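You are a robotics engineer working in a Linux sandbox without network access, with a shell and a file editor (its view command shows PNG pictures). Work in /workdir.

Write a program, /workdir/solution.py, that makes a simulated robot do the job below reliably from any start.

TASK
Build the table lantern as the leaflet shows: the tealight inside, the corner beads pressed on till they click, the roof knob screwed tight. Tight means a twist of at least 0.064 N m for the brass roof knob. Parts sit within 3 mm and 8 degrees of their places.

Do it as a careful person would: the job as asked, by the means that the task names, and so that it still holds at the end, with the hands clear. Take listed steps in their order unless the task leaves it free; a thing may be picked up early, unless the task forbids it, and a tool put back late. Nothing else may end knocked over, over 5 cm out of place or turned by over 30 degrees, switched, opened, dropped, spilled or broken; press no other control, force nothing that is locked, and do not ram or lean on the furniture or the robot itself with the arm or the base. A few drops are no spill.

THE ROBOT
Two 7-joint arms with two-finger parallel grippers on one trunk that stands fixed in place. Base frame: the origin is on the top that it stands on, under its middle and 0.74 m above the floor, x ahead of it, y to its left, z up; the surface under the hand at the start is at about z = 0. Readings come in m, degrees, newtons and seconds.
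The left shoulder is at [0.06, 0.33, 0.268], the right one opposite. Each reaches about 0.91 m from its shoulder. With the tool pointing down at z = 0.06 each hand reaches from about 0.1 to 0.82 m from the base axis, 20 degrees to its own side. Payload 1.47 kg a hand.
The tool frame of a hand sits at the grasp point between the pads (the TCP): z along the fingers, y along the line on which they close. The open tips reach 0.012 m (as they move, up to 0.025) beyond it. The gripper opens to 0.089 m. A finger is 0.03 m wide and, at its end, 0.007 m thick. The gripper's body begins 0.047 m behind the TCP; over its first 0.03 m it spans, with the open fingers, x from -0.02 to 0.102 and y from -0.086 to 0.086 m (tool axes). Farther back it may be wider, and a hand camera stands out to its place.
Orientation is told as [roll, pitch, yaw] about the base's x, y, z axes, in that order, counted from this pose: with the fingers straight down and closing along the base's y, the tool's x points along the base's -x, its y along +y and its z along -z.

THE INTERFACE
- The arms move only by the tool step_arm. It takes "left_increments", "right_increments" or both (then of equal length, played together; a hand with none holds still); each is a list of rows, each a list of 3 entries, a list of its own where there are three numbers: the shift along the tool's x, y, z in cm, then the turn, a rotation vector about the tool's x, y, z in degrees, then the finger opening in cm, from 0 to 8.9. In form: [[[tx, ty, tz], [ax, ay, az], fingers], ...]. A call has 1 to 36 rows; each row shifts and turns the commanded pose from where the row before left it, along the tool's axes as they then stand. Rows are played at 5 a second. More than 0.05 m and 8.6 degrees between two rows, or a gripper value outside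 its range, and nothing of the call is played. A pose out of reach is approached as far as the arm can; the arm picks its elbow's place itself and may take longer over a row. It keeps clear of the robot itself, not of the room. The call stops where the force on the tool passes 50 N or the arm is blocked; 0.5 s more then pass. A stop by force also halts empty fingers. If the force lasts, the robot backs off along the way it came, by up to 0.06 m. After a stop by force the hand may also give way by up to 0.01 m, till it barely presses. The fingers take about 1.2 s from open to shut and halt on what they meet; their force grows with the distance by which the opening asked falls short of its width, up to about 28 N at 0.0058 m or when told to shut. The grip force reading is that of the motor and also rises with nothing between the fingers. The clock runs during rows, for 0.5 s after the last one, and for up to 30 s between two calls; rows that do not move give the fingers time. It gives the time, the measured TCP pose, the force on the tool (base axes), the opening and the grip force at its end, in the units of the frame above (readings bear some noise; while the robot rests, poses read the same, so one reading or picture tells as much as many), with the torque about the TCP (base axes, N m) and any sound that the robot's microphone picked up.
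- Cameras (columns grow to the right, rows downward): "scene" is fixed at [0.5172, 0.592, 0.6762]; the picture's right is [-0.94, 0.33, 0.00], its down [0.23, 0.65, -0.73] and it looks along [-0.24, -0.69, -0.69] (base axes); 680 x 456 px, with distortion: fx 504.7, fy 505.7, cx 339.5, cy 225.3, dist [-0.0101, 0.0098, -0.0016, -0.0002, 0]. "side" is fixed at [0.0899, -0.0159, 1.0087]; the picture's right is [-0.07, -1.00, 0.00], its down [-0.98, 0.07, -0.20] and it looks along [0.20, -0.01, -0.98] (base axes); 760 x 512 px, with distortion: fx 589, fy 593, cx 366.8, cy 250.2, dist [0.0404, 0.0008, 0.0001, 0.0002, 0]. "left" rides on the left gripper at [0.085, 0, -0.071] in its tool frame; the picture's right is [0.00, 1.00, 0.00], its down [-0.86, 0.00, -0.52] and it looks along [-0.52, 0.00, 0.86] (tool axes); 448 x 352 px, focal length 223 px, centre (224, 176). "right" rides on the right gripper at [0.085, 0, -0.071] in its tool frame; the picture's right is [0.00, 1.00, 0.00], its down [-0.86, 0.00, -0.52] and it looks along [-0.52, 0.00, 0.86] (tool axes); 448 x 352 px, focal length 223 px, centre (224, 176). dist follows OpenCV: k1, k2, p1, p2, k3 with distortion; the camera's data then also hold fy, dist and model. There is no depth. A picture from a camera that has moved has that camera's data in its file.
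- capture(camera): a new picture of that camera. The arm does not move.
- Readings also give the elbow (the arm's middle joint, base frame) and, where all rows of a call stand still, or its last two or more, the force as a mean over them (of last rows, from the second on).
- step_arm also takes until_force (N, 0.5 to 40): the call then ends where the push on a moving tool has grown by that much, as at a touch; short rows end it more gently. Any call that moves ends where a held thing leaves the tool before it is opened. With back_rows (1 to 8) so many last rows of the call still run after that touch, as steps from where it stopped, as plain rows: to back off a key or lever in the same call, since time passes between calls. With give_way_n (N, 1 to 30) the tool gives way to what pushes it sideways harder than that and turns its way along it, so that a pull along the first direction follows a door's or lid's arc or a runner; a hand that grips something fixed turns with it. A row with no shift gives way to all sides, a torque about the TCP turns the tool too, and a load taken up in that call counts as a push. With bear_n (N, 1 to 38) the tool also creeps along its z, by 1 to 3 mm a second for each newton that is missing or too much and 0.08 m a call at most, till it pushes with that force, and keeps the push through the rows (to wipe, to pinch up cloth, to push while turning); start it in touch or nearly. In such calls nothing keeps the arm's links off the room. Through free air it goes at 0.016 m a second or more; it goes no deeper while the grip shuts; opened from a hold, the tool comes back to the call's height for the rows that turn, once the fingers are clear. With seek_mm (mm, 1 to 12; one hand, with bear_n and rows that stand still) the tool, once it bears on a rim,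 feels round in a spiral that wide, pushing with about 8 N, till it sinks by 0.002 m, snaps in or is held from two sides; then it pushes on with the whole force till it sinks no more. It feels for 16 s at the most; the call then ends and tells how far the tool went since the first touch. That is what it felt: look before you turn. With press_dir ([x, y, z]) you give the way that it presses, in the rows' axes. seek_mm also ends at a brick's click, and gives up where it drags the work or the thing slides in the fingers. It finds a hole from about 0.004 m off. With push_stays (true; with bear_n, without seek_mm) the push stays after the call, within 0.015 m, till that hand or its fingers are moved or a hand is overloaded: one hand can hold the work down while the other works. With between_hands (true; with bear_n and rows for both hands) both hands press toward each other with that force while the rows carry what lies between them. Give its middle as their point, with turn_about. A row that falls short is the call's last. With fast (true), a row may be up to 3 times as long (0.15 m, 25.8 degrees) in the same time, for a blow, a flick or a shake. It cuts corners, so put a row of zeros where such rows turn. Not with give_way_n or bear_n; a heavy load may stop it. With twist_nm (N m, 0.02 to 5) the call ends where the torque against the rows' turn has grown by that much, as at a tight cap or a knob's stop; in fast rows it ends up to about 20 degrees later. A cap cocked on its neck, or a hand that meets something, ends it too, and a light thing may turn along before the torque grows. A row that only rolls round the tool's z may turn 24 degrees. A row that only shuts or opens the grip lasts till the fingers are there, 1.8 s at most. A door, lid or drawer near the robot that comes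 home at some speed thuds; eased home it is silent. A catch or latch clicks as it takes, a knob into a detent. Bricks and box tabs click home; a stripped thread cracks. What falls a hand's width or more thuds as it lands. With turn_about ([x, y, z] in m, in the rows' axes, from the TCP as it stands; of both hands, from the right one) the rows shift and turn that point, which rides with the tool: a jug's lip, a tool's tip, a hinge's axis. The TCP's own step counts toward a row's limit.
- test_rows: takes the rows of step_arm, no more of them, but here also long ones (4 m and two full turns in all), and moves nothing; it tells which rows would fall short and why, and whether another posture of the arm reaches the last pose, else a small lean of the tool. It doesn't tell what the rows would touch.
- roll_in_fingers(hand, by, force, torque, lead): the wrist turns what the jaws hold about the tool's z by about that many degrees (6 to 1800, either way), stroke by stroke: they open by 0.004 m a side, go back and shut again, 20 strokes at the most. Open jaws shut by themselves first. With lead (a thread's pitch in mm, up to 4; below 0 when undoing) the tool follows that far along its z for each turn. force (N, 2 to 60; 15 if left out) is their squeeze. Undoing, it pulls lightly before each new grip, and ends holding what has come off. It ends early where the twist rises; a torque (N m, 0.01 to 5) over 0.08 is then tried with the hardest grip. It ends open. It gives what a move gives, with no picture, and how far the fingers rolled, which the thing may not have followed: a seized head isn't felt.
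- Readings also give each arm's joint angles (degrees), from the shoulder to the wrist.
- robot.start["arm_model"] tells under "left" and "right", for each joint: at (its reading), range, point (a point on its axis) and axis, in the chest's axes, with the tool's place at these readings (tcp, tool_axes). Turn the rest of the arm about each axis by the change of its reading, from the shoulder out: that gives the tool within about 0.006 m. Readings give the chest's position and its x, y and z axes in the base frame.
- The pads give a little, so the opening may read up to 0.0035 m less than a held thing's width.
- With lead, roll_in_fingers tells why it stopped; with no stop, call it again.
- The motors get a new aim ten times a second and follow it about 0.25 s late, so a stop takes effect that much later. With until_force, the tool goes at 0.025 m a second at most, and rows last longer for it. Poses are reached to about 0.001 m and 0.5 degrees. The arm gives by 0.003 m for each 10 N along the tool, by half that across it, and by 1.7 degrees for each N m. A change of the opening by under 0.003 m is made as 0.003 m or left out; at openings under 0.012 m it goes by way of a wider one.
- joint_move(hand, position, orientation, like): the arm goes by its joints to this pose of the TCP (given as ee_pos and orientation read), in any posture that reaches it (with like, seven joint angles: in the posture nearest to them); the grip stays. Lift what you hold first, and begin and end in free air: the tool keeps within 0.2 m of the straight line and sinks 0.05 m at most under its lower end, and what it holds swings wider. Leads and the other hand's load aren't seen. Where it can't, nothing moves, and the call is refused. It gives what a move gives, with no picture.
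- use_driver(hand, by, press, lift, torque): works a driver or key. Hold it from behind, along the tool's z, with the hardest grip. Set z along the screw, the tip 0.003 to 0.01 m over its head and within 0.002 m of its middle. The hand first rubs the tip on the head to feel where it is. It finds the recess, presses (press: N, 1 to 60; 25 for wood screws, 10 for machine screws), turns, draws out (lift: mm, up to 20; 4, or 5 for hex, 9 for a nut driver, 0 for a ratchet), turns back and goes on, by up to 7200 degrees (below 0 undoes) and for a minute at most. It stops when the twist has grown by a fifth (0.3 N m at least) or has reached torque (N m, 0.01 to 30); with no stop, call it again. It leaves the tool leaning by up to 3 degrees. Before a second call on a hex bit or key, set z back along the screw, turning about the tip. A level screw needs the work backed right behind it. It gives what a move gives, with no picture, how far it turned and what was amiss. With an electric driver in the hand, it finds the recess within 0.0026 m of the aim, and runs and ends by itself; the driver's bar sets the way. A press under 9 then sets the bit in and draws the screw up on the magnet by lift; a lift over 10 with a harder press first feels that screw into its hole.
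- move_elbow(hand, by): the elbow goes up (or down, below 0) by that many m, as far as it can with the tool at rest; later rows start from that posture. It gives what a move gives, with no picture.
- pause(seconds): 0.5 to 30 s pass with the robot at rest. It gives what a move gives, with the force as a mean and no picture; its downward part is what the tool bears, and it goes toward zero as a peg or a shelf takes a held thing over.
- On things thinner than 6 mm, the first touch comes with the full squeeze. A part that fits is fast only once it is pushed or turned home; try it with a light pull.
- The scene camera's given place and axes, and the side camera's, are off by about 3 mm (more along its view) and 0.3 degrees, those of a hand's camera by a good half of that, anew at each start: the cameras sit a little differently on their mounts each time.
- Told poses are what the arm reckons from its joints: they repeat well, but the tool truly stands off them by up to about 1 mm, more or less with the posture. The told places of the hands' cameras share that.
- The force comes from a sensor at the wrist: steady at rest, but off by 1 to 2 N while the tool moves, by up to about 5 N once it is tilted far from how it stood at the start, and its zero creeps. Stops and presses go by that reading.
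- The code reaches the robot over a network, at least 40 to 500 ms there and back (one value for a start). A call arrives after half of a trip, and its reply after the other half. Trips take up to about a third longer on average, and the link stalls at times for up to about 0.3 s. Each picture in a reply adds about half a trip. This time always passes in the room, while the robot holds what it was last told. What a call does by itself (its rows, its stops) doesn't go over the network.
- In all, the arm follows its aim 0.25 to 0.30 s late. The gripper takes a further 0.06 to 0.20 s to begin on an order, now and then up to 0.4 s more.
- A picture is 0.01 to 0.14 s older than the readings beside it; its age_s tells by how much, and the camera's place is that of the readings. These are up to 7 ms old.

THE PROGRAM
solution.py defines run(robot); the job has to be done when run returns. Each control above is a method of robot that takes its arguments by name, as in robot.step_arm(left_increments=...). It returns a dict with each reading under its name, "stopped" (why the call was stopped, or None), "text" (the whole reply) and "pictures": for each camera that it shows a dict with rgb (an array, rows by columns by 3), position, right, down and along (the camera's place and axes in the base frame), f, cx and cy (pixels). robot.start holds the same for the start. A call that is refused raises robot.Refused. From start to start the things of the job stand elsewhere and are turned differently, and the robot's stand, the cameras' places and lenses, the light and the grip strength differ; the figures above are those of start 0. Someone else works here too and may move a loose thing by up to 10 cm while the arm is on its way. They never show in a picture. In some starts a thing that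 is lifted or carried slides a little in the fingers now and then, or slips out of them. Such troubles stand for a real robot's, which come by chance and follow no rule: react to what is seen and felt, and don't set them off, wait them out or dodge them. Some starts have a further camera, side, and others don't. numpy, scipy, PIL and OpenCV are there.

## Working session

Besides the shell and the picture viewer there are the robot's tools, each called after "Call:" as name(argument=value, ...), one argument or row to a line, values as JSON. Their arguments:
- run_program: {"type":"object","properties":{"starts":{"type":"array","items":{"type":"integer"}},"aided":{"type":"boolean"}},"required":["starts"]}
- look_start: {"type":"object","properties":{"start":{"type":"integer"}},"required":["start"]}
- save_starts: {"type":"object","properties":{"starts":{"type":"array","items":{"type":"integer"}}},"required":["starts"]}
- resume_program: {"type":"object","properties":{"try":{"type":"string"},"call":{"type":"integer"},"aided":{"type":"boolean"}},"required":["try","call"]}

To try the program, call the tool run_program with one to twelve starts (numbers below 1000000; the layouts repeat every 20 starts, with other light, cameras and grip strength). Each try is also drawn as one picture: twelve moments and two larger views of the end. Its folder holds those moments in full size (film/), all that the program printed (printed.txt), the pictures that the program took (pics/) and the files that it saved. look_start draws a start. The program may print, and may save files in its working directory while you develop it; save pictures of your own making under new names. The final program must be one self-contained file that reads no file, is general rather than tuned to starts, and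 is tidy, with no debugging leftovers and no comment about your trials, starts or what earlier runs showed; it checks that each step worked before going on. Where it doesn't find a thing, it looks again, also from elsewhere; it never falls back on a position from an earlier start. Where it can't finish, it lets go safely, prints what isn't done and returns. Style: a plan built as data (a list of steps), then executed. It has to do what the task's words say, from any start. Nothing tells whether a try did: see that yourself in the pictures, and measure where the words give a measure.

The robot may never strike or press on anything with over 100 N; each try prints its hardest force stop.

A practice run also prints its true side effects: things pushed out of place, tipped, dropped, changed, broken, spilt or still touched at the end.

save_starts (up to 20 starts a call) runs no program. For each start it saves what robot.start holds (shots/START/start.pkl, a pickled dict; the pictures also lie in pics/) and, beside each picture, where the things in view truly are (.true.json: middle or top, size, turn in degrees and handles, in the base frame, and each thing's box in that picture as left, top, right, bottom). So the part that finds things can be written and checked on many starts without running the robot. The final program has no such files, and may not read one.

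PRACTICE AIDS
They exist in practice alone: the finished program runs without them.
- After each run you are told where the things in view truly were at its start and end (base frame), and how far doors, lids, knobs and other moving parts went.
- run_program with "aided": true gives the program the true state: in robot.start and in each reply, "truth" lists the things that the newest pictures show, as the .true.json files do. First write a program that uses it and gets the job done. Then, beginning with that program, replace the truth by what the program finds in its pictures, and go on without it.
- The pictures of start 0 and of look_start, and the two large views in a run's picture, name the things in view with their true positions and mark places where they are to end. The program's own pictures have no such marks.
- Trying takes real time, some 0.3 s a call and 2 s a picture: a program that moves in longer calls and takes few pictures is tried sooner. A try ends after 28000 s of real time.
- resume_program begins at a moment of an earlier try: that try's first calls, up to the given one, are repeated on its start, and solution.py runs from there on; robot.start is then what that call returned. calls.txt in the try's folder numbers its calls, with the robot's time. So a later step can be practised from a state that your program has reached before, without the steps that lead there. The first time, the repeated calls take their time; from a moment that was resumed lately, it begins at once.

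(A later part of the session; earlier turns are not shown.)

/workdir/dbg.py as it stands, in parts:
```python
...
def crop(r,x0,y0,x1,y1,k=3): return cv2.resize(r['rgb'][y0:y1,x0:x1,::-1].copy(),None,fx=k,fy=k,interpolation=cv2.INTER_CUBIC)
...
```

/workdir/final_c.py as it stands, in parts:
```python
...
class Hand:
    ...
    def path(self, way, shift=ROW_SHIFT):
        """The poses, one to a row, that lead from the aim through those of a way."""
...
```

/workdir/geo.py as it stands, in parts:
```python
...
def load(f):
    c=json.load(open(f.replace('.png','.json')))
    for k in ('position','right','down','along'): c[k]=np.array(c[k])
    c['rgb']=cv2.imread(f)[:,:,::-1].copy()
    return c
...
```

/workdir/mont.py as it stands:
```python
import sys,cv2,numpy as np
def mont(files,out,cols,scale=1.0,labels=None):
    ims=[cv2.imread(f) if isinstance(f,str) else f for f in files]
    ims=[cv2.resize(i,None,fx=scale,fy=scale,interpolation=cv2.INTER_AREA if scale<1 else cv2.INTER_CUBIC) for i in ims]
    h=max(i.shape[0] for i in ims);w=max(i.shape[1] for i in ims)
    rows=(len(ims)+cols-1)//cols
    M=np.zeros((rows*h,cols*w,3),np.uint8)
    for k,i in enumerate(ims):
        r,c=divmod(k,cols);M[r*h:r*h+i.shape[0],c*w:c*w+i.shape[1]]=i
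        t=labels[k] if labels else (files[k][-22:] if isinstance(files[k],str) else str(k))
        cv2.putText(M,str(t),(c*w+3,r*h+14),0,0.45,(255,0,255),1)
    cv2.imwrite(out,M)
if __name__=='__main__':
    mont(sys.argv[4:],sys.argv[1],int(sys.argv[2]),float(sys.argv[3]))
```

View /workdir/runs/054_start197/film.png

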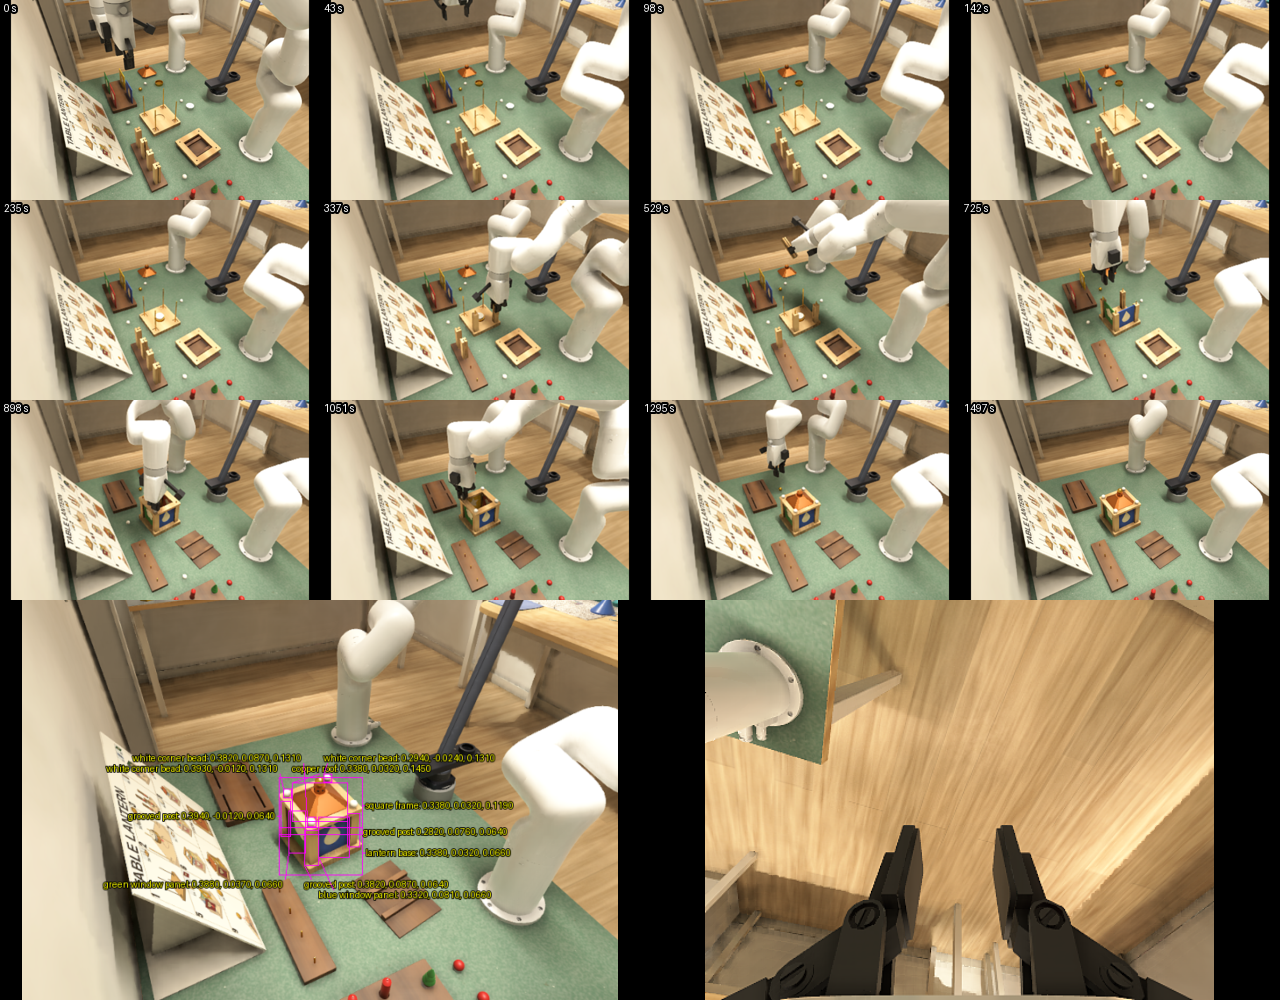

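View /workdir/runs/054_start195/film.png

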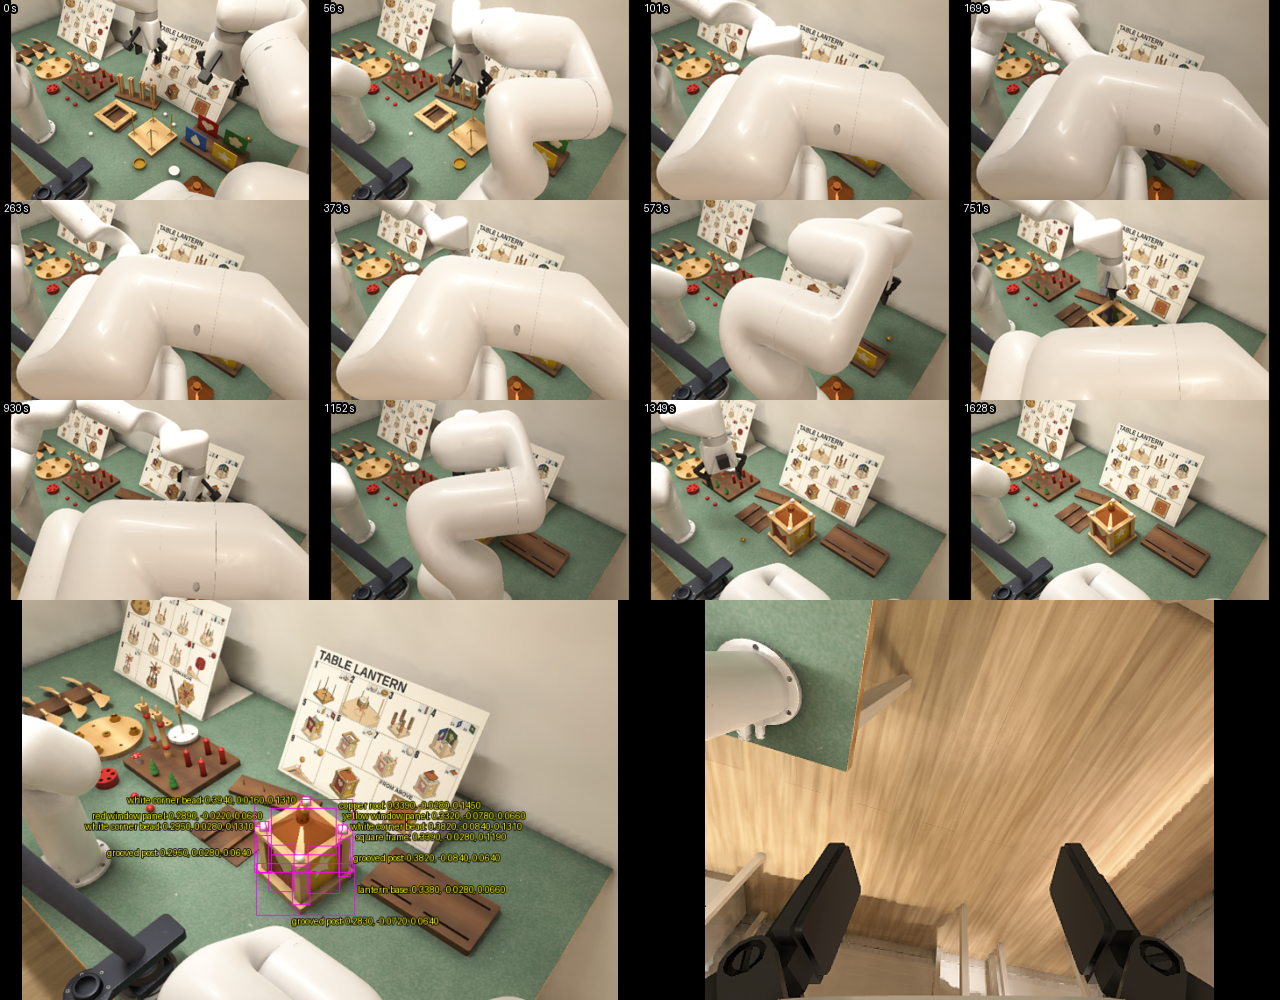

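```bash
cd /workdir; wc -l src/*.py; cat src/g_*.py | head -150
```

```text
  203 src/a_base.py
  148 src/b_hand.py
  234 src/c_view.py
  241 src/d_parts.py
  162 src/e_find.py
  279 src/f_bench.py
  708 src/g_job.py
 1975 total


# ---------------------------------------------------------------- the work

HOVER, GENTLY, GUARD, MOUNT_SPREAD = 100.0, 4.0, 6.0, 1.7
SURVEY = {"left": (130, -100), "right": (-20, -250, -480)}
NUDGES = ((0, 0), (0, 0), (0, 0), (-.9, 0), (.9, 0), (0, .9), (0, -.9))
TIGHT = .064
GIVE = .7    # how far the arm and the pads yield to a gentle touch


class Job:
    """The robot at the bench. One hand works while the other waits at its side."""

    def __init__(self, robot):
        self.hands = [Hand(robot, side) for side in ("right", "left")]
        self.bench = Bench()

    @property
    def hand(self):
        return self.hands[0]

    @property
    def held(self):
        return self.hand.held

    # ------------------------------------------------ moving

    def go(self, *way, **options):
        """Moves all the way; the last stretch gets a second try, as the arm drifts and feels touches that are none."""
        hand = self.hand
        stopped = hand.move(*way, **options)
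        if way and (stopped and "until_force" in options or not stopped and not hand.pose.near(way[-1], 3, 1.5)):
            self.check_grip()
            stopped = hand.move(way[-1], **options)
        self.check_grip()
        if stopped or (way and not hand.pose.near(way[-1], 4, 2)):
            raise Trouble(stopped or "the arm fell short")

    def check_grip(self):
        if self.held and self.hand.width < self.held.grip.width - 2:
            raise Trouble(f"the {self.held.kind.name} has left the fingers")

    def aloft(self, pose):
        """A pose raised to the height of travel; a load goes no higher than it needs to clear the lantern."""
        height = TRAVEL
        if self.held:
            hanging = pose.p[2] - heights(placed(self.held.solid, pose))[0].min()
            height = heights(solid_of(self.bench.built))[1].max() + 22 + max(hanging, tip_reach(0))
        return pose.at_height(max(pose.p[2], height))

    def route(self, goal):
        """The way up, across and round the shoulder to a pose over the goal; a slim load goes round the lantern."""
        hand, obstacles, lantern = self.hand, self.bench.solid(), self.bench.lantern
        load = np.concatenate([gripper(hand.grip), solid_of([self.held] if self.held else [])])
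        start, end = self.aloft(hand.aim), self.aloft(goal)
        a, b = (hand.polar(pose, hand.wrist(pose)) for pose in (start, end))
        bearing, height = np.clip((a[1] + b[1]) / 2, -50, 50), max(a[2], b[2])
        middle = [hand.from_polar(min((a[0] + b[0]) / 2, 380), bearing, height, c[3] + bearing - c[1], *c[4:])
                  for c in (a, (a + b) / 2, b)]
        ways = [[start, end]] if abs(a[1] - b[1]) < 40 else []
        ways += [[start, middle[1], end], [start, middle[0], middle[2], end]]
        slim = self.held and self.held.grip.width <= POST.grip.width
        if slim:
            sides = [hand.from_polar(norm(out[:2]), heading(out), height, b[3] + heading(out) - b[1], *b[4:])
                     for out in lantern.at(on_ring(140, 0, 8)) - hand.shoulder]
            sides = [side for side in sides if effort(hand, side, hand.grip, obstacles) < 15]
            ways += [[*way[:-1], side, end] for way in ways[:2] for side in sides]

        def merit(way):
            poses = [pose for pose in hand.path(way, 24) if pose.p[2] >= min(start.p[2], end.p[2]) - 1]
            over = sum(max(0, 110 - norm((pose.p - lantern.p)[:2])) for pose in poses) if slim else 0
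            return min([20] + [room_for(pose, load, obstacles) for pose in poses]) - over / 40 - len(poses) / 20

        return max(ways, key=merit)

    def reaches(self, goal):
        """Asks the robot whether the hand can get to a pose; if not, it is left out of all plans."""
        if not self.hand.reaches(self.route(goal) + [goal]):
            self.hand.barred.append(goal)
        return goal not in self.hand.barred

    def travel(self, goal, grip=None):
        """Goes to a pose, and down to it with care."""
        hand, grip = self.hand, None if self.held else grip
        if not hand.aim.at_height(0).near(goal.at_height(0), 15, 10):
            start, *way = self.route(goal)
            self.go(start)
            self.go(*way, grip=grip)
            if hand.elbow[2] < 400 and hand.margin(way[-1]) > 60:
                hand.do("move_elbow", by=.3)
                self.go(way[-1])
        self.go(goal, grip=grip, **({"until_force": GUARD} if goal.p[2] < hand.aim.p[2] - 1 else {}))

    def rise(self):
        """Goes up to the height of travel, by a step aside where the other arm is in the way."""
        hand = self.hand
        top, aside = hand.aim.at_height(max(hand.aim.p[2], TRAVEL)), vec(25, 25 * hand.sign, 0)
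        hand.move(top, until_force=25)
        if hand.pose.p[2] < top.p[2] - 10:
            hand.move(hand.aim.shifted(aside), top.shifted(aside), until_force=GUARD)

    def park(self):
        self.travel(tool_down(140, 640 * self.hand.sign, LOOKOUT, 160 * self.hand.sign))

    def use(self, hand):
        if hand is not self.hand:
            self.park()
            self.hands.reverse()

    # ------------------------------------------------ looking

    def look_from(self, pose):
        """A picture from a pose, or from as near to it as the hand gets."""
        with contextlib.suppress(Trouble):
            self.travel(pose, OPEN)
        return self.hand.look()

    def survey(self, variant=0):
        """Pictures of the whole table; each variant is taken from other places."""
        x, turn = ((320, 0), (230, 30), (400, -30))[variant]
        views = []
        for hand in list(self.hands):
            self.use(hand)
            views += [self.look_from(tool_down(x, y, LOOKOUT, (90 + turn) * hand.sign)) for y in SURVEY[hand.side]]
        self.bench.views = views
        return views

    def look_over(self, place):
        """Pictures of a place from high above, from two sides."""
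        for wrist in (-60, 60):
            yield self.look_from(self.hand.over(place, 308, wrist))

    def outlooks(self, last_seen=None):
        """Sets of pictures: round where a thing was last seen, then of the whole table from ever other places."""
        if last_seen is not None:
            yield list(self.look_over(last_seen))
        for variant in (1, 2, 0):
            yield self.survey(variant)

    def look_round(self, part):
        """Close pictures of a part from all sides, by the hand that has most of them in reach."""
        bench, middle = self.bench, part.pose.at(part.kind.middle)
        obstacles, top = np.concatenate([bench.solid(), part.solid]), heights(part.solid)[1].max()
        offsets = ((60, 75), (60, 120), (0, 120), (-60, 120), (0, 200))[not part.kind.radius:]

        def places(hand):
            for wrist in (-130, -45, 45, 130):
                over = hand.over(middle, top, wrist, radii=(0, np.inf))
                poses = [over.nudged((back, 0, -height, 0, 0, 0)) for back, height in offsets]
```

```bash
cd /workdir && ls runs/054_start190/film; ls runs/054_start190/pics | tail -6; tail -25 runs/054_start190/calls.txt | cut -c1-220; sed -n 520,708p src/g_job.py
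```

```text
00_0s.png
01_40s.png
02_84s.png
03_121s.png
04_170s.png
05_240s.png
06_387s.png
07_537s.png
08_703s.png
09_831s.png
10_974s.png
11_1139s.png
533_right.json
533_right.png
536_right.json
536_right.png
544_right.json
544_right.png
479 950.0 s capture
480 951.5 s step_arm
481 956.5 s step_arm
482 956.9 s capture
483 959.0 s step_arm
484 961.0 s step_arm
485 962.9 s step_arm
486 963.4 s test_rows
487 964.7 s step_arm
488 966.8 s step_arm
489 968.0 s step_arm
490 968.5 s capture
491 970.5 s step_arm
492 974.2 s step_arm
493 1015.3 s roll_in_fingers
494 1065.3 s roll_in_fingers
495 1122.5 s roll_in_fingers
496 1124.7 s step_arm
497 1126.5 s step_arm
498 1128.5 s step_arm
499 1130.0 s step_arm
500 1131.3 s step_arm
501 1132.5 s step_arm
502 1137.2 s step_arm
503 1138.5 s step_arm
    def press(self, part):
        """Presses a bead with the shut fingers until it clicks, with a fresh start where it jams."""
        hand = self.hand
        for nudge in NUDGES[2:6]:
            top = self.bench.lantern.at(part.pose.p + BEAD_HEIGHT * UP)
            goal = tool_down(*(top + (*nudge, tip_reach(0))), hand.aim.yaw)
            self.travel(goal.shifted(25 * UP), grip=0)
            hand.move(goal.shifted(-3 * UP), until_force=GENTLY, shift=4.5)
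            if hand.pose.p[2] < goal.p[2] - 2:
                self.bench.built.remove(part)
                raise Missing(Part(BEAD, self.bench.lantern @ part.pose))
            for force in (12, 20, 29, 38):
                hand.move(rest=8, bear_n=force, give_way_n=2)
                if "snap" in hand.heard or (force > 12 and hand.pose.p[2] > goal.p[2] + 3):
                    break
            hand.move(rest=3, bear_n=1, give_way_n=2)
            hand.move(hand.aim.shifted(30 * UP))
            if "snap" in hand.heard:
                return
            self.measure_lantern([hand.look()])
        raise Trouble("the bead did not click")

    def tighten(self):
        """Turns the knob on in small steps while bearing on it; gives the most twist that it has held."""
        hand = self.hand
        hand.move(grip=KNOB.grip.opening, rest=4)
        idle, most = hand.twist, 0
        hand.move(grip=0)
        if abs(hand.width - KNOB.grip.width) > 2:
            raise Missing(Part(KNOB, hand.pose))
        for _ in range(10):
            hand.move(hand.aim.nudged((0, 0, 0, 0, 0, 2.5)), rest=4, bear_n=GENTLY)
            most = max(most, hand.twist - idle)
            if most > 1.45 * TIGHT:
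                break
        hand.move(grip=KNOB.grip.opening)
        return most

    # ------------------------------------------------ the steps

    def take_stock(self, step):
        """Finds the base and the laid-out parts."""
        bench = self.bench
        for hand in self.hands:
            hand.move(hand.aim.at_height(LOOKOUT))
        self.use(self.hands[1])
        views = self.survey()
        bench.lantern = (bench.find(BASE, views) or [self.search_stock(BASE)])[0].pose
        bench.lantern = upright(*bench.lantern.p, wrap(bench.lantern.yaw, 90))
        for kind, count in STOCK:
            bench.loose += bench.find(kind, views, count)
        if not any(part.kind is RACK for part in bench.loose):
            bench.loose.append(self.search_stock(RACK))
        bench.loose += list(bench.implied())

    def calibrate(self, step):
        """Learns how each hand's camera is mounted by looking at the base from all round."""
        for hand in list(self.hands):
            self.use(hand)
            views = [self.look_from(hand.over(self.bench.lantern.p, height, wrist))
                     for height, wrist in ((TRAVEL, -135), (ROD_TOP + 45, -45), (TRAVEL, 45), (ROD_TOP + 45, 135))]
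            self.measure_lantern(views, mount_spread=MOUNT_SPREAD)

    def seated(self, step):
        return next((part for part in self.bench.built if part.pose is step.seat), None)

    def fit_part(self, step):
        if not self.seated(step):
            self.bring(step)
            self.bench.built.append(Part(step.kind, step.seat))
            self.let_go()
            if not step.kind.radius:
                self.check_seat()

    def press_on(self, step):
        self.fit_part(step)
        if "snap" not in self.hand.heard:
            self.measure_lantern([self.hand.look()])
            self.press(self.seated(step))

    def screw_on(self, step):
        """Sets the knob on its stud and turns it until it is tight."""
        self.bring(step)
        hand, self.hand.held = self.hand, None
        for _ in range(6):
            if hand.do("roll_in_fingers", by=720, force=20, torque=.08, lead=.7) and self.tighten() > 1.3 * TIGHT:
                self.bench.built.append(Part(KNOB, step.seat))
                hand.move(hand.aim.shifted(45 * UP))
                return
        raise Trouble("the knob does not get tight")

    def stand_back(self, step):
        self.park()

    # ------------------------------------------------ when a step goes wrong

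    def recover(self, step, trouble):
        """Gets the hand clear and finds what has been dropped or moved."""
        hand, bench = self.hand, self.bench
        lost = trouble.part if isinstance(trouble, Missing) else None
        if self.held and hand.width < self.held.grip.width - 2:
            lost, hand.held = Part(self.held.kind, hand.pose @ self.held.pose), None
        if not self.held:
            hand.move(grip=min(hand.width + 14, OPEN))
        elif not lost or lost.kind is not BASE:
            self.held.troubles += 1
        self.rise()
        if lost and lost.kind is BASE:
            self.search_lantern()
        elif lost and not self.held:
            over_seat = lost not in bench.loose and norm((lost.pose.p - bench.lantern.at(step.seat.p))[:2]) < 30
            bench.loose = [part for part in bench.loose if part is not lost]
            self.retrieve(step.kind, lost.pose.p, [step.seat] * over_seat)
        elif isinstance(trouble, Crowded):
            self.make_room(step, trouble.parts)

    def leave_off(self, step):
        """Puts back what the hand holds and draws the hand away."""
        if self.held and self.hand.width > self.held.grip.width - 2:
            self.put_aside(step)
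        self.hand.held = None
        self.hand.move(grip=min(self.hand.width + 14, OPEN))
        self.rise()
        self.park()


# ---------------------------------------------------------------- the plan

@dataclass
class Step:
    """The seat is in the lantern's frame. At entry the part's underside passes the first rim that it can land on,
    and within slack of its seat it is home. The host is the sort of part that it goes into."""
    name: str
    action: Callable
    kind: Kind = None
    seat: Pose = None
    entry: float = 0
    slack: float = 2
    host: Kind = None


STOCK = ((LEAFLET, 1), (RACK, 1), (FRAME, 1), (ROOF, 1), (RED, 1), (GREEN, 1), (BLUE, 1), (YELLOW, 1),
         (DISH, 1), (TEALIGHT, 1), (KNOB, 1), (BEAD, 4))
SIDES = ((BLUE, 0), (GREEN, 270), (YELLOW, 180), (RED, 90))

PLAN = [
    Step("find the parts", Job.take_stock),
    Step("calibrate the hands' cameras", Job.calibrate),
    Step("dish into the base", Job.fit_part, DISH, upright(0, 0, 14), entry=BASE_TOP),
    Step("tealight into the dish", Job.fit_part, TEALIGHT, upright(0, 0, 16), entry=28, slack=4, host=DISH),
    *[Step(f"post {k + 1} onto its rod", Job.fit_part, POST, upright(*corner, 14, 90 * k), entry=ROD_TOP, slack=8)
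      for k, corner in enumerate(CORNERS)],
    *[Step(f"{kind.name} between its posts", Job.fit_part, kind, upright(0, 0, 0, turn) @ upright(0, ROD, BASE_TOP),
           entry=POST_TOP, slack=8, host=POST) for kind, turn in SIDES],
    Step("frame onto the rods", Job.fit_part, FRAME, upright(0, 0, POST_TOP), entry=ROD_TOP),
    *[Step(f"bead {k + 1} pressed on till it clicks", Job.press_on, BEAD, upright(*corner, 123), entry=ROD_TOP, slack=4)
      for k, corner in enumerate(CORNERS)],
    Step("roof onto the frame", Job.fit_part, ROOF, upright(0, 0, 116), entry=123, slack=2.5, host=FRAME),
    Step("knob screwed tight", Job.screw_on, KNOB, upright(0, 0, 170.3), entry=174, slack=2.8, host=ROOF),
    Step("hands clear", Job.stand_back),
]
TRIES = 10


def attempt(job, step, failures):
    """Does a step, and again after each trouble; tells whether it is done."""
    trouble = None
    for _ in range(TRIES):
        try:
            if trouble:
                job.recover(step, trouble)
            step.action(job, step)
            return True
        except failures as error:
            print(f"{step.name}: {error}")
            trouble = error
            if isinstance(error, GiveUp):
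                break
    return False


def run(robot):
    job, failures = Job(robot), (Trouble, robot.Refused)
    for number, step in enumerate(PLAN):
        if not attempt(job, step, failures):
            print("Not done: " + "; ".join(step.name for step in PLAN[number:]))
            attempt(job, replace(step, name="let go", action=Job.leave_off), failures)
            return
    print("The lantern is built.")
```

```bash
cd /workdir && cat > endcrop.py <<'E'
import sys,glob,json,numpy as np,os
from PIL import Image, ImageDraw
run=sys.argv[1]
tiles=[]
for d in sorted(glob.glob(f'runs/{run}_start*')):
    f=sorted(glob.glob(d+'/film/11_*'))[0]
    im=Image.open(f).convert('RGB')
    js=sorted(glob.glob(d+'/pics/*scene.json'))
    hj=sorted(glob.glob(d+'/pics/*_right.json')+glob.glob(d+'/pics/*_left.json'),key=lambda s:int(os.path.basename(s).split('_')[0]))
    c=json.load(open(js[0]))
    P=np.array([.338,0,.10])-np.array(c['position'])
    z=P@c['along'];s=im.width/Image.open(js[0][:-4]+'png').width
    u=(c['cx']+c['f']*(P@c['right'])/z)*s;v=(c['cy']+c['f']*(P@c['down'])/z)*s
    r=c['f']*s*.15/z
    t=im.crop((int(u-r),int(v-r),int(u+r),int(v+r))).resize((400,400),Image.LANCZOS)
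    ImageDraw.Draw(t).text((5,5),d[-3:],fill=(255,255,0))
    tiles.append(t)
W=Image.new('RGB',(1600,1200))
for i,t in enumerate(tiles):W.paste(t,(400*(i%4),400*(i//4)))
W.save('v/end054.png')
E
python3 endcrop.py 054
```

```text
(no output)
```

View /workdir/v/end054.png

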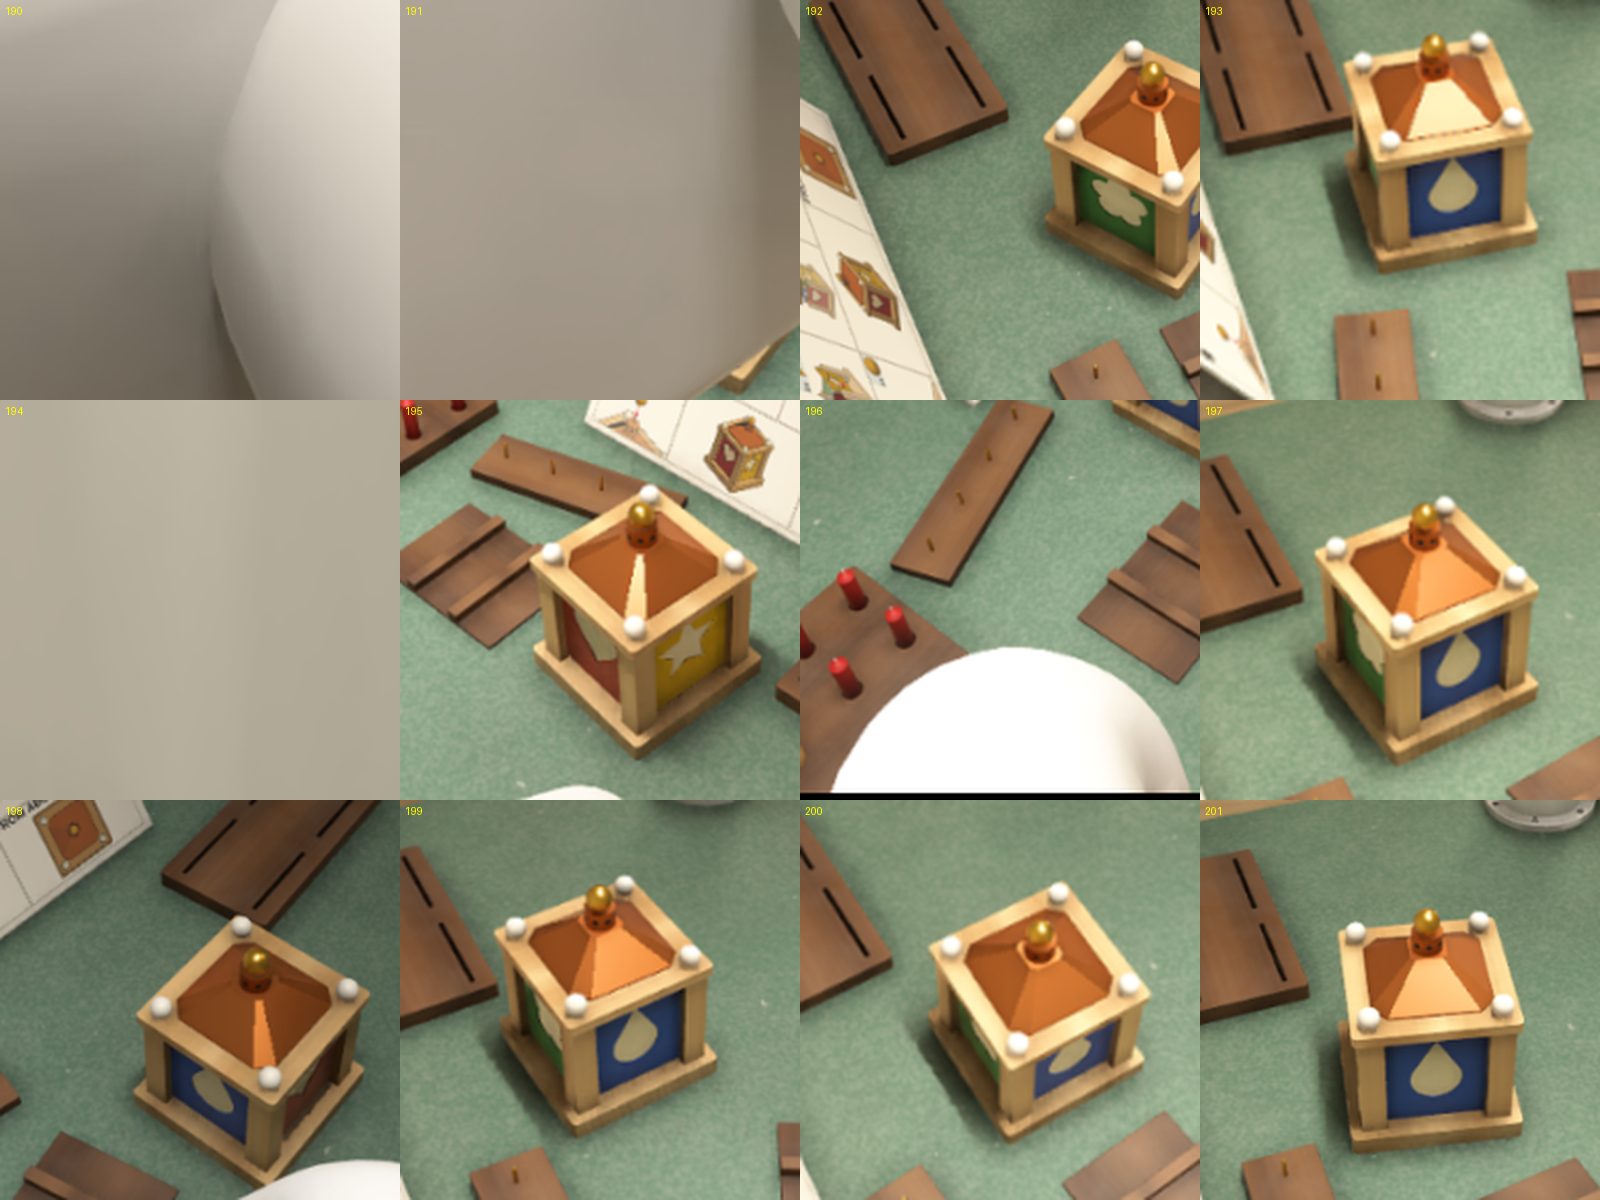

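```bash
cd /workdir && cat > endcrop2.py <<'E'
import sys,glob,json,numpy as np,os
from PIL import Image, ImageDraw
W=Image.new('RGB',(1800,1760))
for r,s in enumerate((190,191,192,194,196)):
    d=f'runs/054_start{s}'
    im=Image.open(d+'/film.png').convert('RGB').crop((20,600,620,1000)).resize((456,304))
    im=Image.open(sorted(glob.glob(d+'/film/11_*'))[0]).convert('RGB').resize((456,304)) if s in(192,196) else im
    W.paste(im,(0,352*r))
    hj=sorted(glob.glob(d+'/pics/*_right.png')+glob.glob(d+'/pics/*_left.png'),key=lambda s:int(os.path.basename(s).split('_')[0]))
    for i,h in enumerate(hj[-3:]):
        W.paste(Image.open(h).convert('RGB').resize((448,352)),(456+448*i,352*r))
    ImageDraw.Draw(W).text((5,352*r+310),str(s)+' '+' '.join(os.path.basename(h) for h in hj[-3:]),fill=(255,255,0))
W.save('v/end054b.png')
E
python3 endcrop2.py
```

```text
(no output)
```

View /workdir/v/end054b.png

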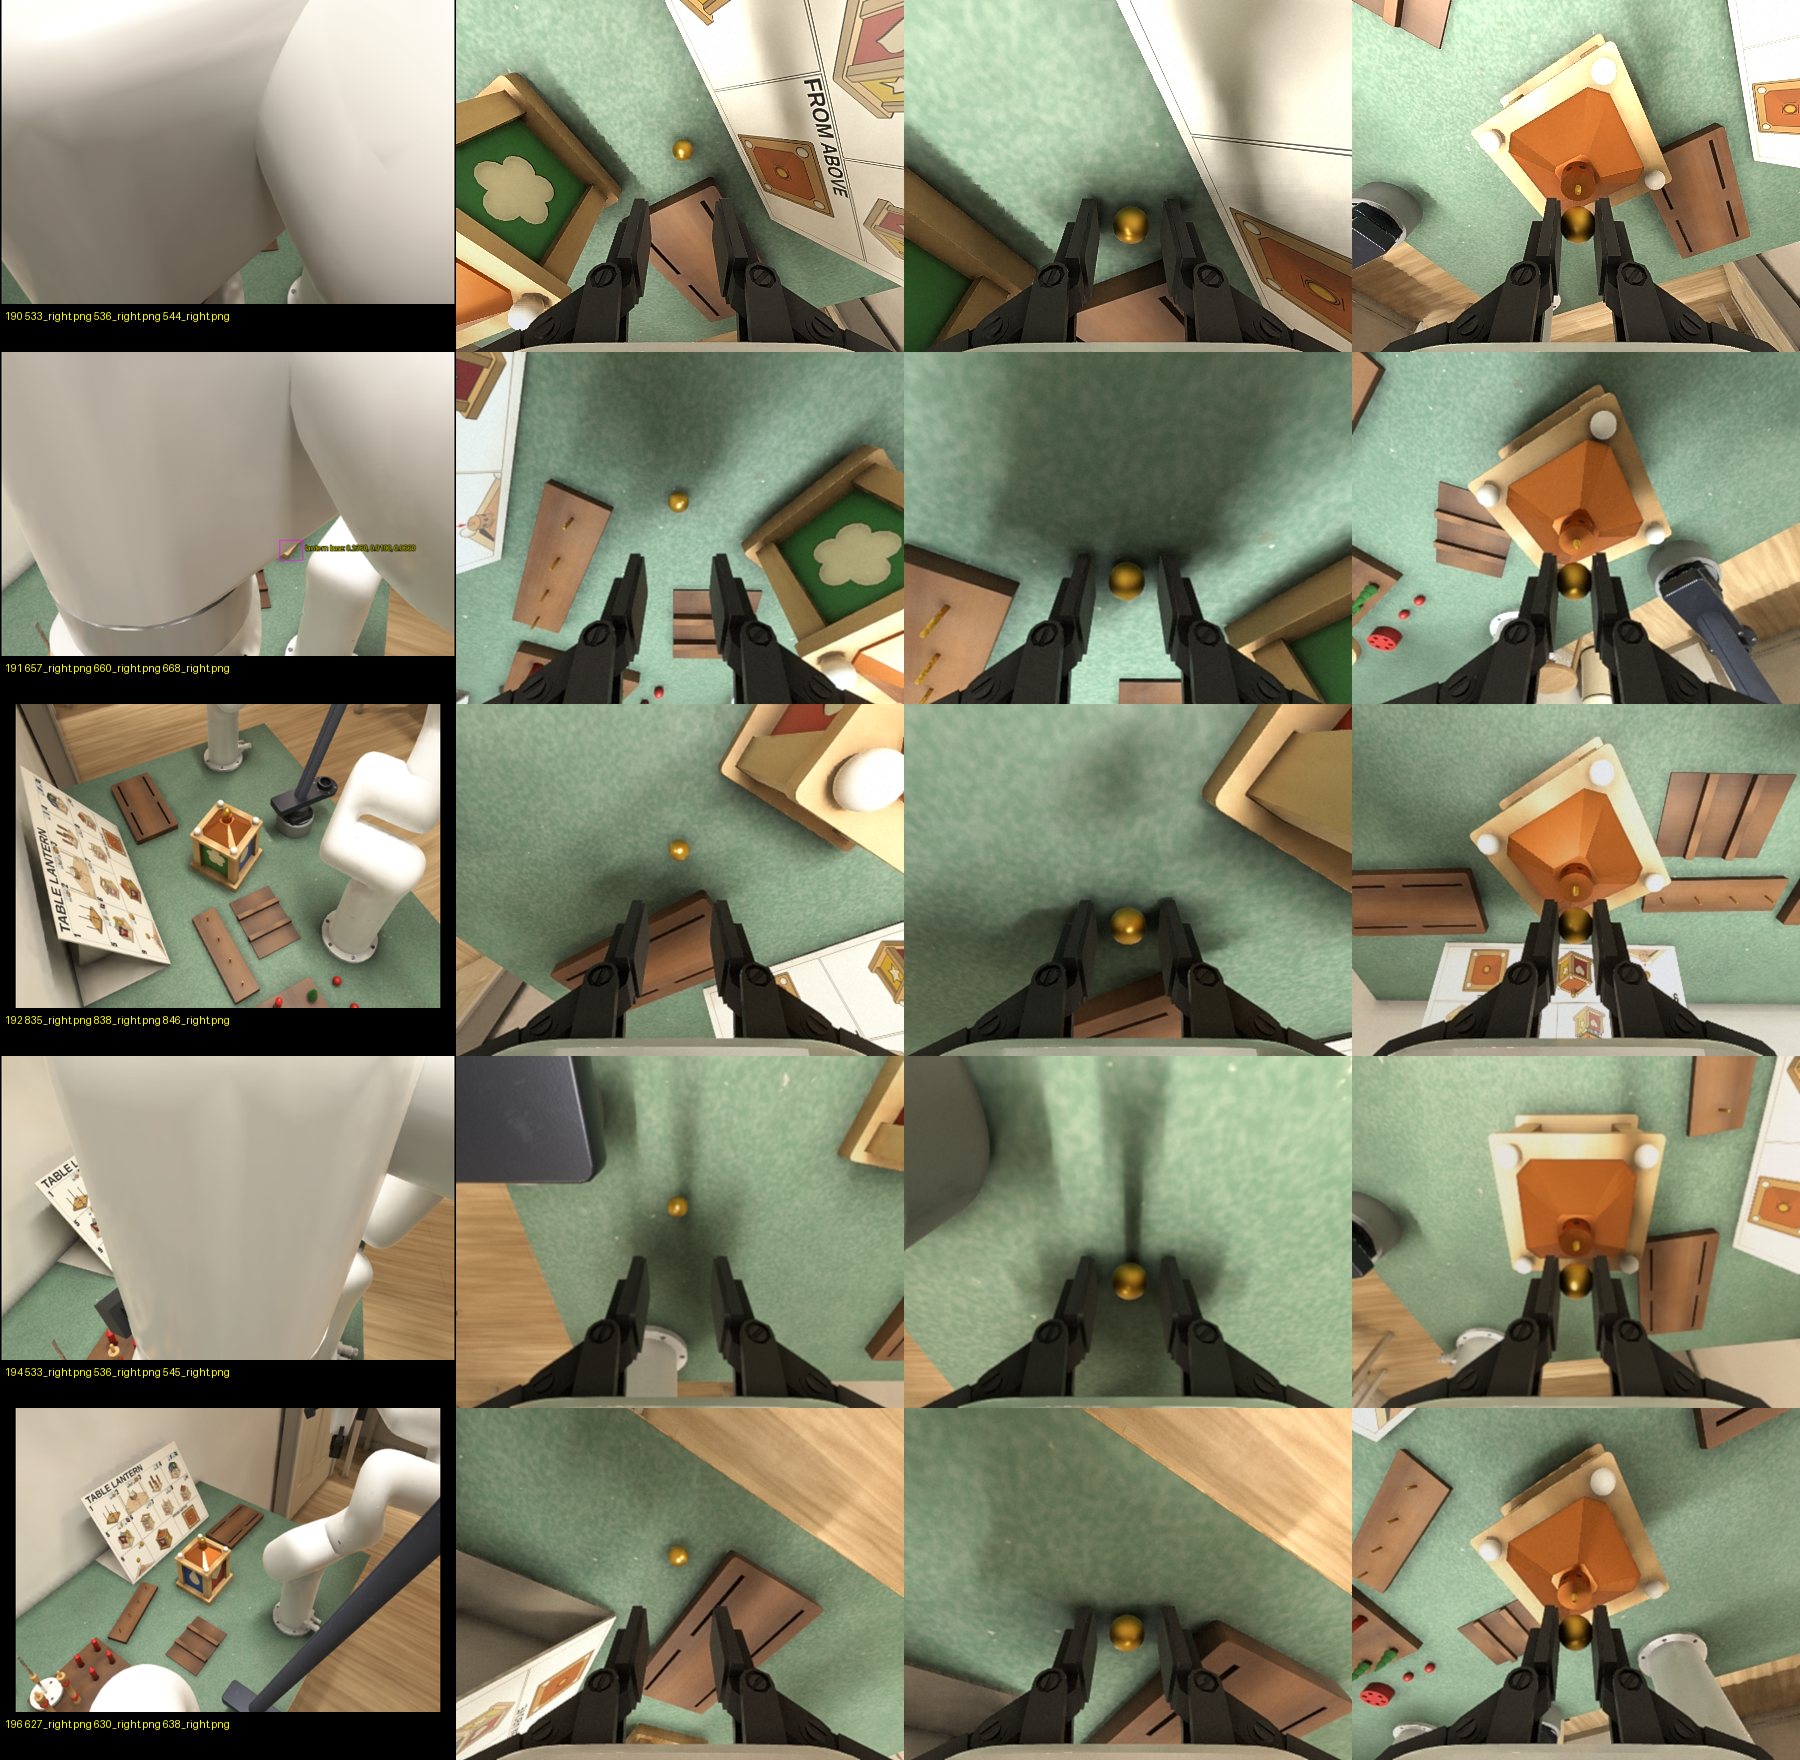

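```bash
cd /workdir && sed -n 330,520p src/g_job.py
```

```text
            if tool.near(part.pose @ hold, 12, 8):
                break
        self.grasp(part, grip, tool)
        bench.loose.remove(part)
        bench.homes.setdefault(kind, standing(kind, part.pose))
        if kind.radius and self.held.ready and norm(part.pose.p - bench.lantern.at(step.seat.p)) < 6:
            return False
        self.go(self.hand.aim.shifted(25 * way_out(tool)), until_force=20)
        self.go(self.aloft(self.hand.aim))
        return True

    @contextlib.contextmanager
    def heading_for(self, tool):
        """If the hand meets something on its way to a pose, that pose is left out of all plans."""
        self.hand.barred.append(tool)
        yield
        self.hand.barred.remove(tool)

    def hover(self, part, grip, tool):
        with self.heading_for(tool):
            self.travel(tool.shifted(HOVER * way_out(tool)), grip.opening)
        self.measure(part, self.hand.look(), trust=0)

    def grasp(self, part, grip, tool):
        """Goes down to a part, takes a last look and shuts the fingers on it."""
        hand, out, by_edges = self.hand, way_out(tool), grip.opening == OPEN
        tool = part.pose @ nearest_hold(part, grip, tool)
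        with self.heading_for(tool):
            self.travel(tool.shifted(HOVER * out))
            self.go(tool.shifted(8 * by_edges * out), until_force=GENTLY)
        self.measure(part, hand.look(), trust=.3)
        hold = nearest_hold(part, grip, tool)
        tool = part.pose @ hold
        if by_edges:
            hand.move(tool.shifted(6 * out), tool.shifted(-3 * out), until_force=2.5, shift=2)
        elif not hand.pose.near(tool, 1.3, .8):
            self.go(tool, until_force=GENTLY)
        hand.move(grip=(grip.width - 6) * by_edges)
        if abs(hand.width - grip.width) > 2:
            raise Missing(part)
        miss = hand.pose.inverse() @ tool
        taken = Pose(miss.p * (1, 0, 1), rot(turn_of(miss.R) * (0, 1, 0))) @ hold.inverse()
        hand.heard = self.hands[1].heard = ""
        hand.held = Load(part.kind, taken, None, grip, taken, grip == part.kind.grip and part.hole is None)

    def let_go(self, back=45 * UP):
        self.hand.held = None
        self.go(grip=self.hand.width + 17)
        self.go(self.hand.aim.shifted(back), until_force=GUARD)

    def hand_over(self, step):
        """Has the other hand take the held part in the grip in which it is fitted; tells whether that can be done."""
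        (giver, taker), load = self.hands, self.held
        while True:
            cost, give, take = best_meeting(self.bench, giver, taker, load, self.bench.lantern @ step.seat)
            if cost == np.inf:
                return False
            if not taker.reaches([take]):
                taker.barred.append(take)
            elif self.reaches(give):
                break
        self.travel(give)
        part = Part(load.kind, giver.pose @ load.pose)
        self.hands.reverse()
        try:
            self.hover(part, load.kind.grip, take)
            self.grasp(part, load.kind.grip, take)
            self.hands.reverse()
        finally:
            self.let_go(-90 * self.hand.aim.R[:, 2])
            self.use(self.hands[1])
        return True

    def lower(self, goal, force=GENTLY):
        """Lowers the held part till it touches, a ball so slowly that it stays put between the pads.

        Gives how far the part then is above where the goal puts it.
        """
        self.hand.move(goal.shifted(-12 * UP), until_force=force, shift=.9 if self.held.kind.radius else 4.5)
        self.check_grip()
        return self.hand.pose.p[2] - goal.p[2]

    def seating(self, step):
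        """The tool's pose that brings the held part to its seat, or None."""
        bench, held = self.bench, self.held
        cost, goal = best_seating(self.hand, held.kind, held.pose.inverse(), bench.lantern @ step.seat, bench.solid())
        return goal if cost < np.inf and held.ready else None

    def set_down(self, spot):
        """Puts the held part down at a pose."""
        goal = spot @ self.held.pose.inverse()
        with self.heading_for(goal):
            self.travel(goal.shifted(30 * UP))
            self.measure_held(self.hand.look())
            goal = spot @ self.held.pose.inverse()
            self.travel(goal.shifted(15 * UP))
        self.lower(goal)
        self.bench.loose.append(Part(self.held.kind, spot))
        self.let_go()

    def put_aside(self, step):
        """Puts the held part where it can be taken up again for its step; a panel goes back into its slot."""
        bench, held, stance, options = self.bench, self.held, Pose(), []
        lying = held.grip in held.kind.spares
        if held.kind.motif and not lying:
            cost, tool = best_seating(self.hand, held.kind, held.pose.inverse(), bench.homes[held.kind], bench.solid())
            if cost < np.inf:
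                return self.set_down(tool @ held.pose)
        if lying:
            stance = min((held.kind.turned(Pose(-held.kind.middle), turn) for turn in on_ring(90, 0, 4)),
                         key=lambda pose: tilt_of(pose @ held.pose.inverse()))
        body = stance.at(held.kind.body)
        stance, radius = stance.shifted((1.5 - body[:, 2].min()) * UP), np.linalg.norm(body[:, :2], axis=1).max()
        hold = (stance @ held.pose.inverse()).shifted(held.grip.under * UP)
        onward = best_relay if lying else best_carry
        for spot, room in bench.free_spots()[:150:3]:
            if room <= min(radius + 12, 55) or len(options) == 5:
                break
            cost, there = least((effort(self.hand, there @ hold, held.grip.opening, bench.solid()), there @ stance)
                                for there in twins(BEAD, Pose(spot)))
            if cost < 30 and self.reaches(there @ held.pose.inverse()):
                way = onward(bench, self.hands, Part(held.kind, there), bench.lantern @ step.seat)
                options.append((cost + min(way[0], 600), there))
        if not options:
            raise GiveUp(f"there is no room to put the {held.kind.name} down")
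        self.set_down(least(options)[1])

    def bring(self, step):
        """Gets the step's part into its seat, by way of the other hand or the table if need be."""
        for _ in range(5):
            if not (self.held or self.take(step)):
                return
            held, promising = self.held, self.held.troubles < 2
            while promising and (goal := self.seating(step)):
                if self.reaches(goal):
                    return self.insert(step, goal)
            if not (promising and held.grip in held.kind.spares and self.hand_over(step)):
                self.put_aside(step)
                if not (promising and held.ready):
                    self.retrieve(step.kind, self.bench.loose.pop().pose.p)
        raise Trouble(f"found no grip on the {step.kind.name} that gets it to its place")

    def line_up(self, step, goal):
        """Hovers over the seat and measures it and the held part; gives the tool's pose that seats the part."""
        bench, above = self.bench, (step.entry - step.seat.p[2] + 22) * UP
        hosts = [part for part in bench.built if part.kind is step.host and norm((part.pose.p - step.seat.p)[:2]) < 60]
        for _ in range(3):
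            self.travel(goal.shifted(above))
            view, planned = self.hand.look(), goal @ self.held.pose
            self.measure_held(view)
            self.measure_lantern([view])
            where = bench.lantern
            if hosts:
                blinds = np.concatenate([grown(bench.solid()[1:], -.6), grown(placed(self.held.solid, view.tool), 1)])
                edges = edges_of(hosts, bench.built)
                pose, share = fit(edges, where, [view], (.6, .6, .1, 0, 0, .5), (3, 2, 1.5), blinds)
                where = pose if share > .5 else where
            seat = where @ step.seat
            turn = wrap(seat.yaw - planned.yaw, step.kind.symmetry) if step.kind.symmetry else 0
            goal, before = upright(*seat.p, planned.yaw + turn) @ self.held.pose.inverse(), goal
            if effort(self.hand, goal, self.held.grip.opening, bench.solid()) == np.inf:
                raise Trouble(f"the {step.kind.name} has to be turned or taken anew")
            if goal.near(before, 4, 2):
                break
        return goal

    def insert(self, step, goal):
        """Lowers the held part into its seat; where it lands on a rim, lifts it and tries again.

        A picture hardly tells how far from the camera a ball is, but the height at which it keeps landing does.
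        """
        depth, landings = step.entry - step.seat.p[2], []
        for nudge in NUDGES:
            seen = self.line_up(step, goal)
            goal = seen.shifted(rz(self.hand.pose.yaw) @ (*nudge, 0))
            if step.kind.radius and len(landings) > 1:
                sight = seen.R @ (CAMERA - self.held.pose.at(step.kind.middle))
                sight, surplus = sight / norm(sight), max(landings) + GIVE - depth
                goal = goal.shifted(np.clip(.75 * surplus / sight[2], -3, 3) * sight)
            self.go(goal.shifted((depth + 5) * UP), until_force=GUARD)
            left = self.lower(goal)
            if 2 < left < depth - 3 and not step.kind.radius:
                left = self.lower(goal, 2 * GENTLY)
            if left <= step.slack:
                return
            landings.append(self.hand.pose.p[2] - seen.p[2])
            self.go(goal.shifted((depth + 22) * UP), until_force=20)
        self.held.ready = False
        raise Trouble(f"the {step.kind.name} does not go in")

    def press(self, part):
```

```bash
cd /workdir && for s in 192 197; do echo == $s; ls runs/054_start$s/pics/*.png | xargs -n1 basename | sort -n | tail -32 | tr '\n' ' '; echo; done; cat pp.py
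```

```text
== 192
650_right.png 653_right.png 661_right.png 666_right.png 672_right.png 688_left.png 691_left.png 700_left.png 705_left.png 721_right.png 724_right.png 732_right.png 738_right.png 743_right.png 748_right.png 753_right.png 758_right.png 763_right.png 773_right.png 781_right.png 786_right.png 791_right.png 796_right.png 801_right.png 806_right.png 812_right.png 815_right.png 824_right.png 829_right.png 835_right.png 838_right.png 846_right.png 
== 197
544_left.png 552_left.png 558_left.png 569_left.png 572_left.png 580_left.png 586_left.png 601_right.png 604_right.png 614_right.png 619_right.png 624_right.png 629_right.png 634_right.png 636_right.png 641_right.png 643_right.png 648_right.png 662_right.png 670_right.png 674_right.png 679_right.png 684_right.png 690_right.png 697_right.png 703_right.png 706_right.png 714_right.png 719_right.png 725_right.png 729_right.png 737_right.png 
# pp.py RUN START idx-expr cols scale : montage of a run's pics/ (hand captures in order)
import sys,glob,cv2
from mont import mont
F=sorted((f for f in glob.glob(f'runs/{sys.argv[1]}_start{sys.argv[2]}/pics/*.png') if '/000_' not in f),key=lambda f:int(f.split('/')[-1].split('_')[0]))
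I=eval('['+sys.argv[3]+']')
mont([cv2.imread(F[i]) for i in I],'v/a.png',int(sys.argv[4]),float(sys.argv[5]),[f"{i%len(F)} {F[i].split('/')[-1][:-4]}" for i in I])
```

```bash
cd /workdir && python3 pp.py 054 192 "-23,-22,-21,-20,-19,-15,-14,-7,-6,-5,-4" 4 1 && cp v/a.png v/roof192.png && python3 pp.py 054 197 "-25,-24,-23,-22,-21,-19,-18,-15,-7,-6,-5,-4" 4 1 && cp v/a.png v/roof197.png
```

```text
(no output)
```

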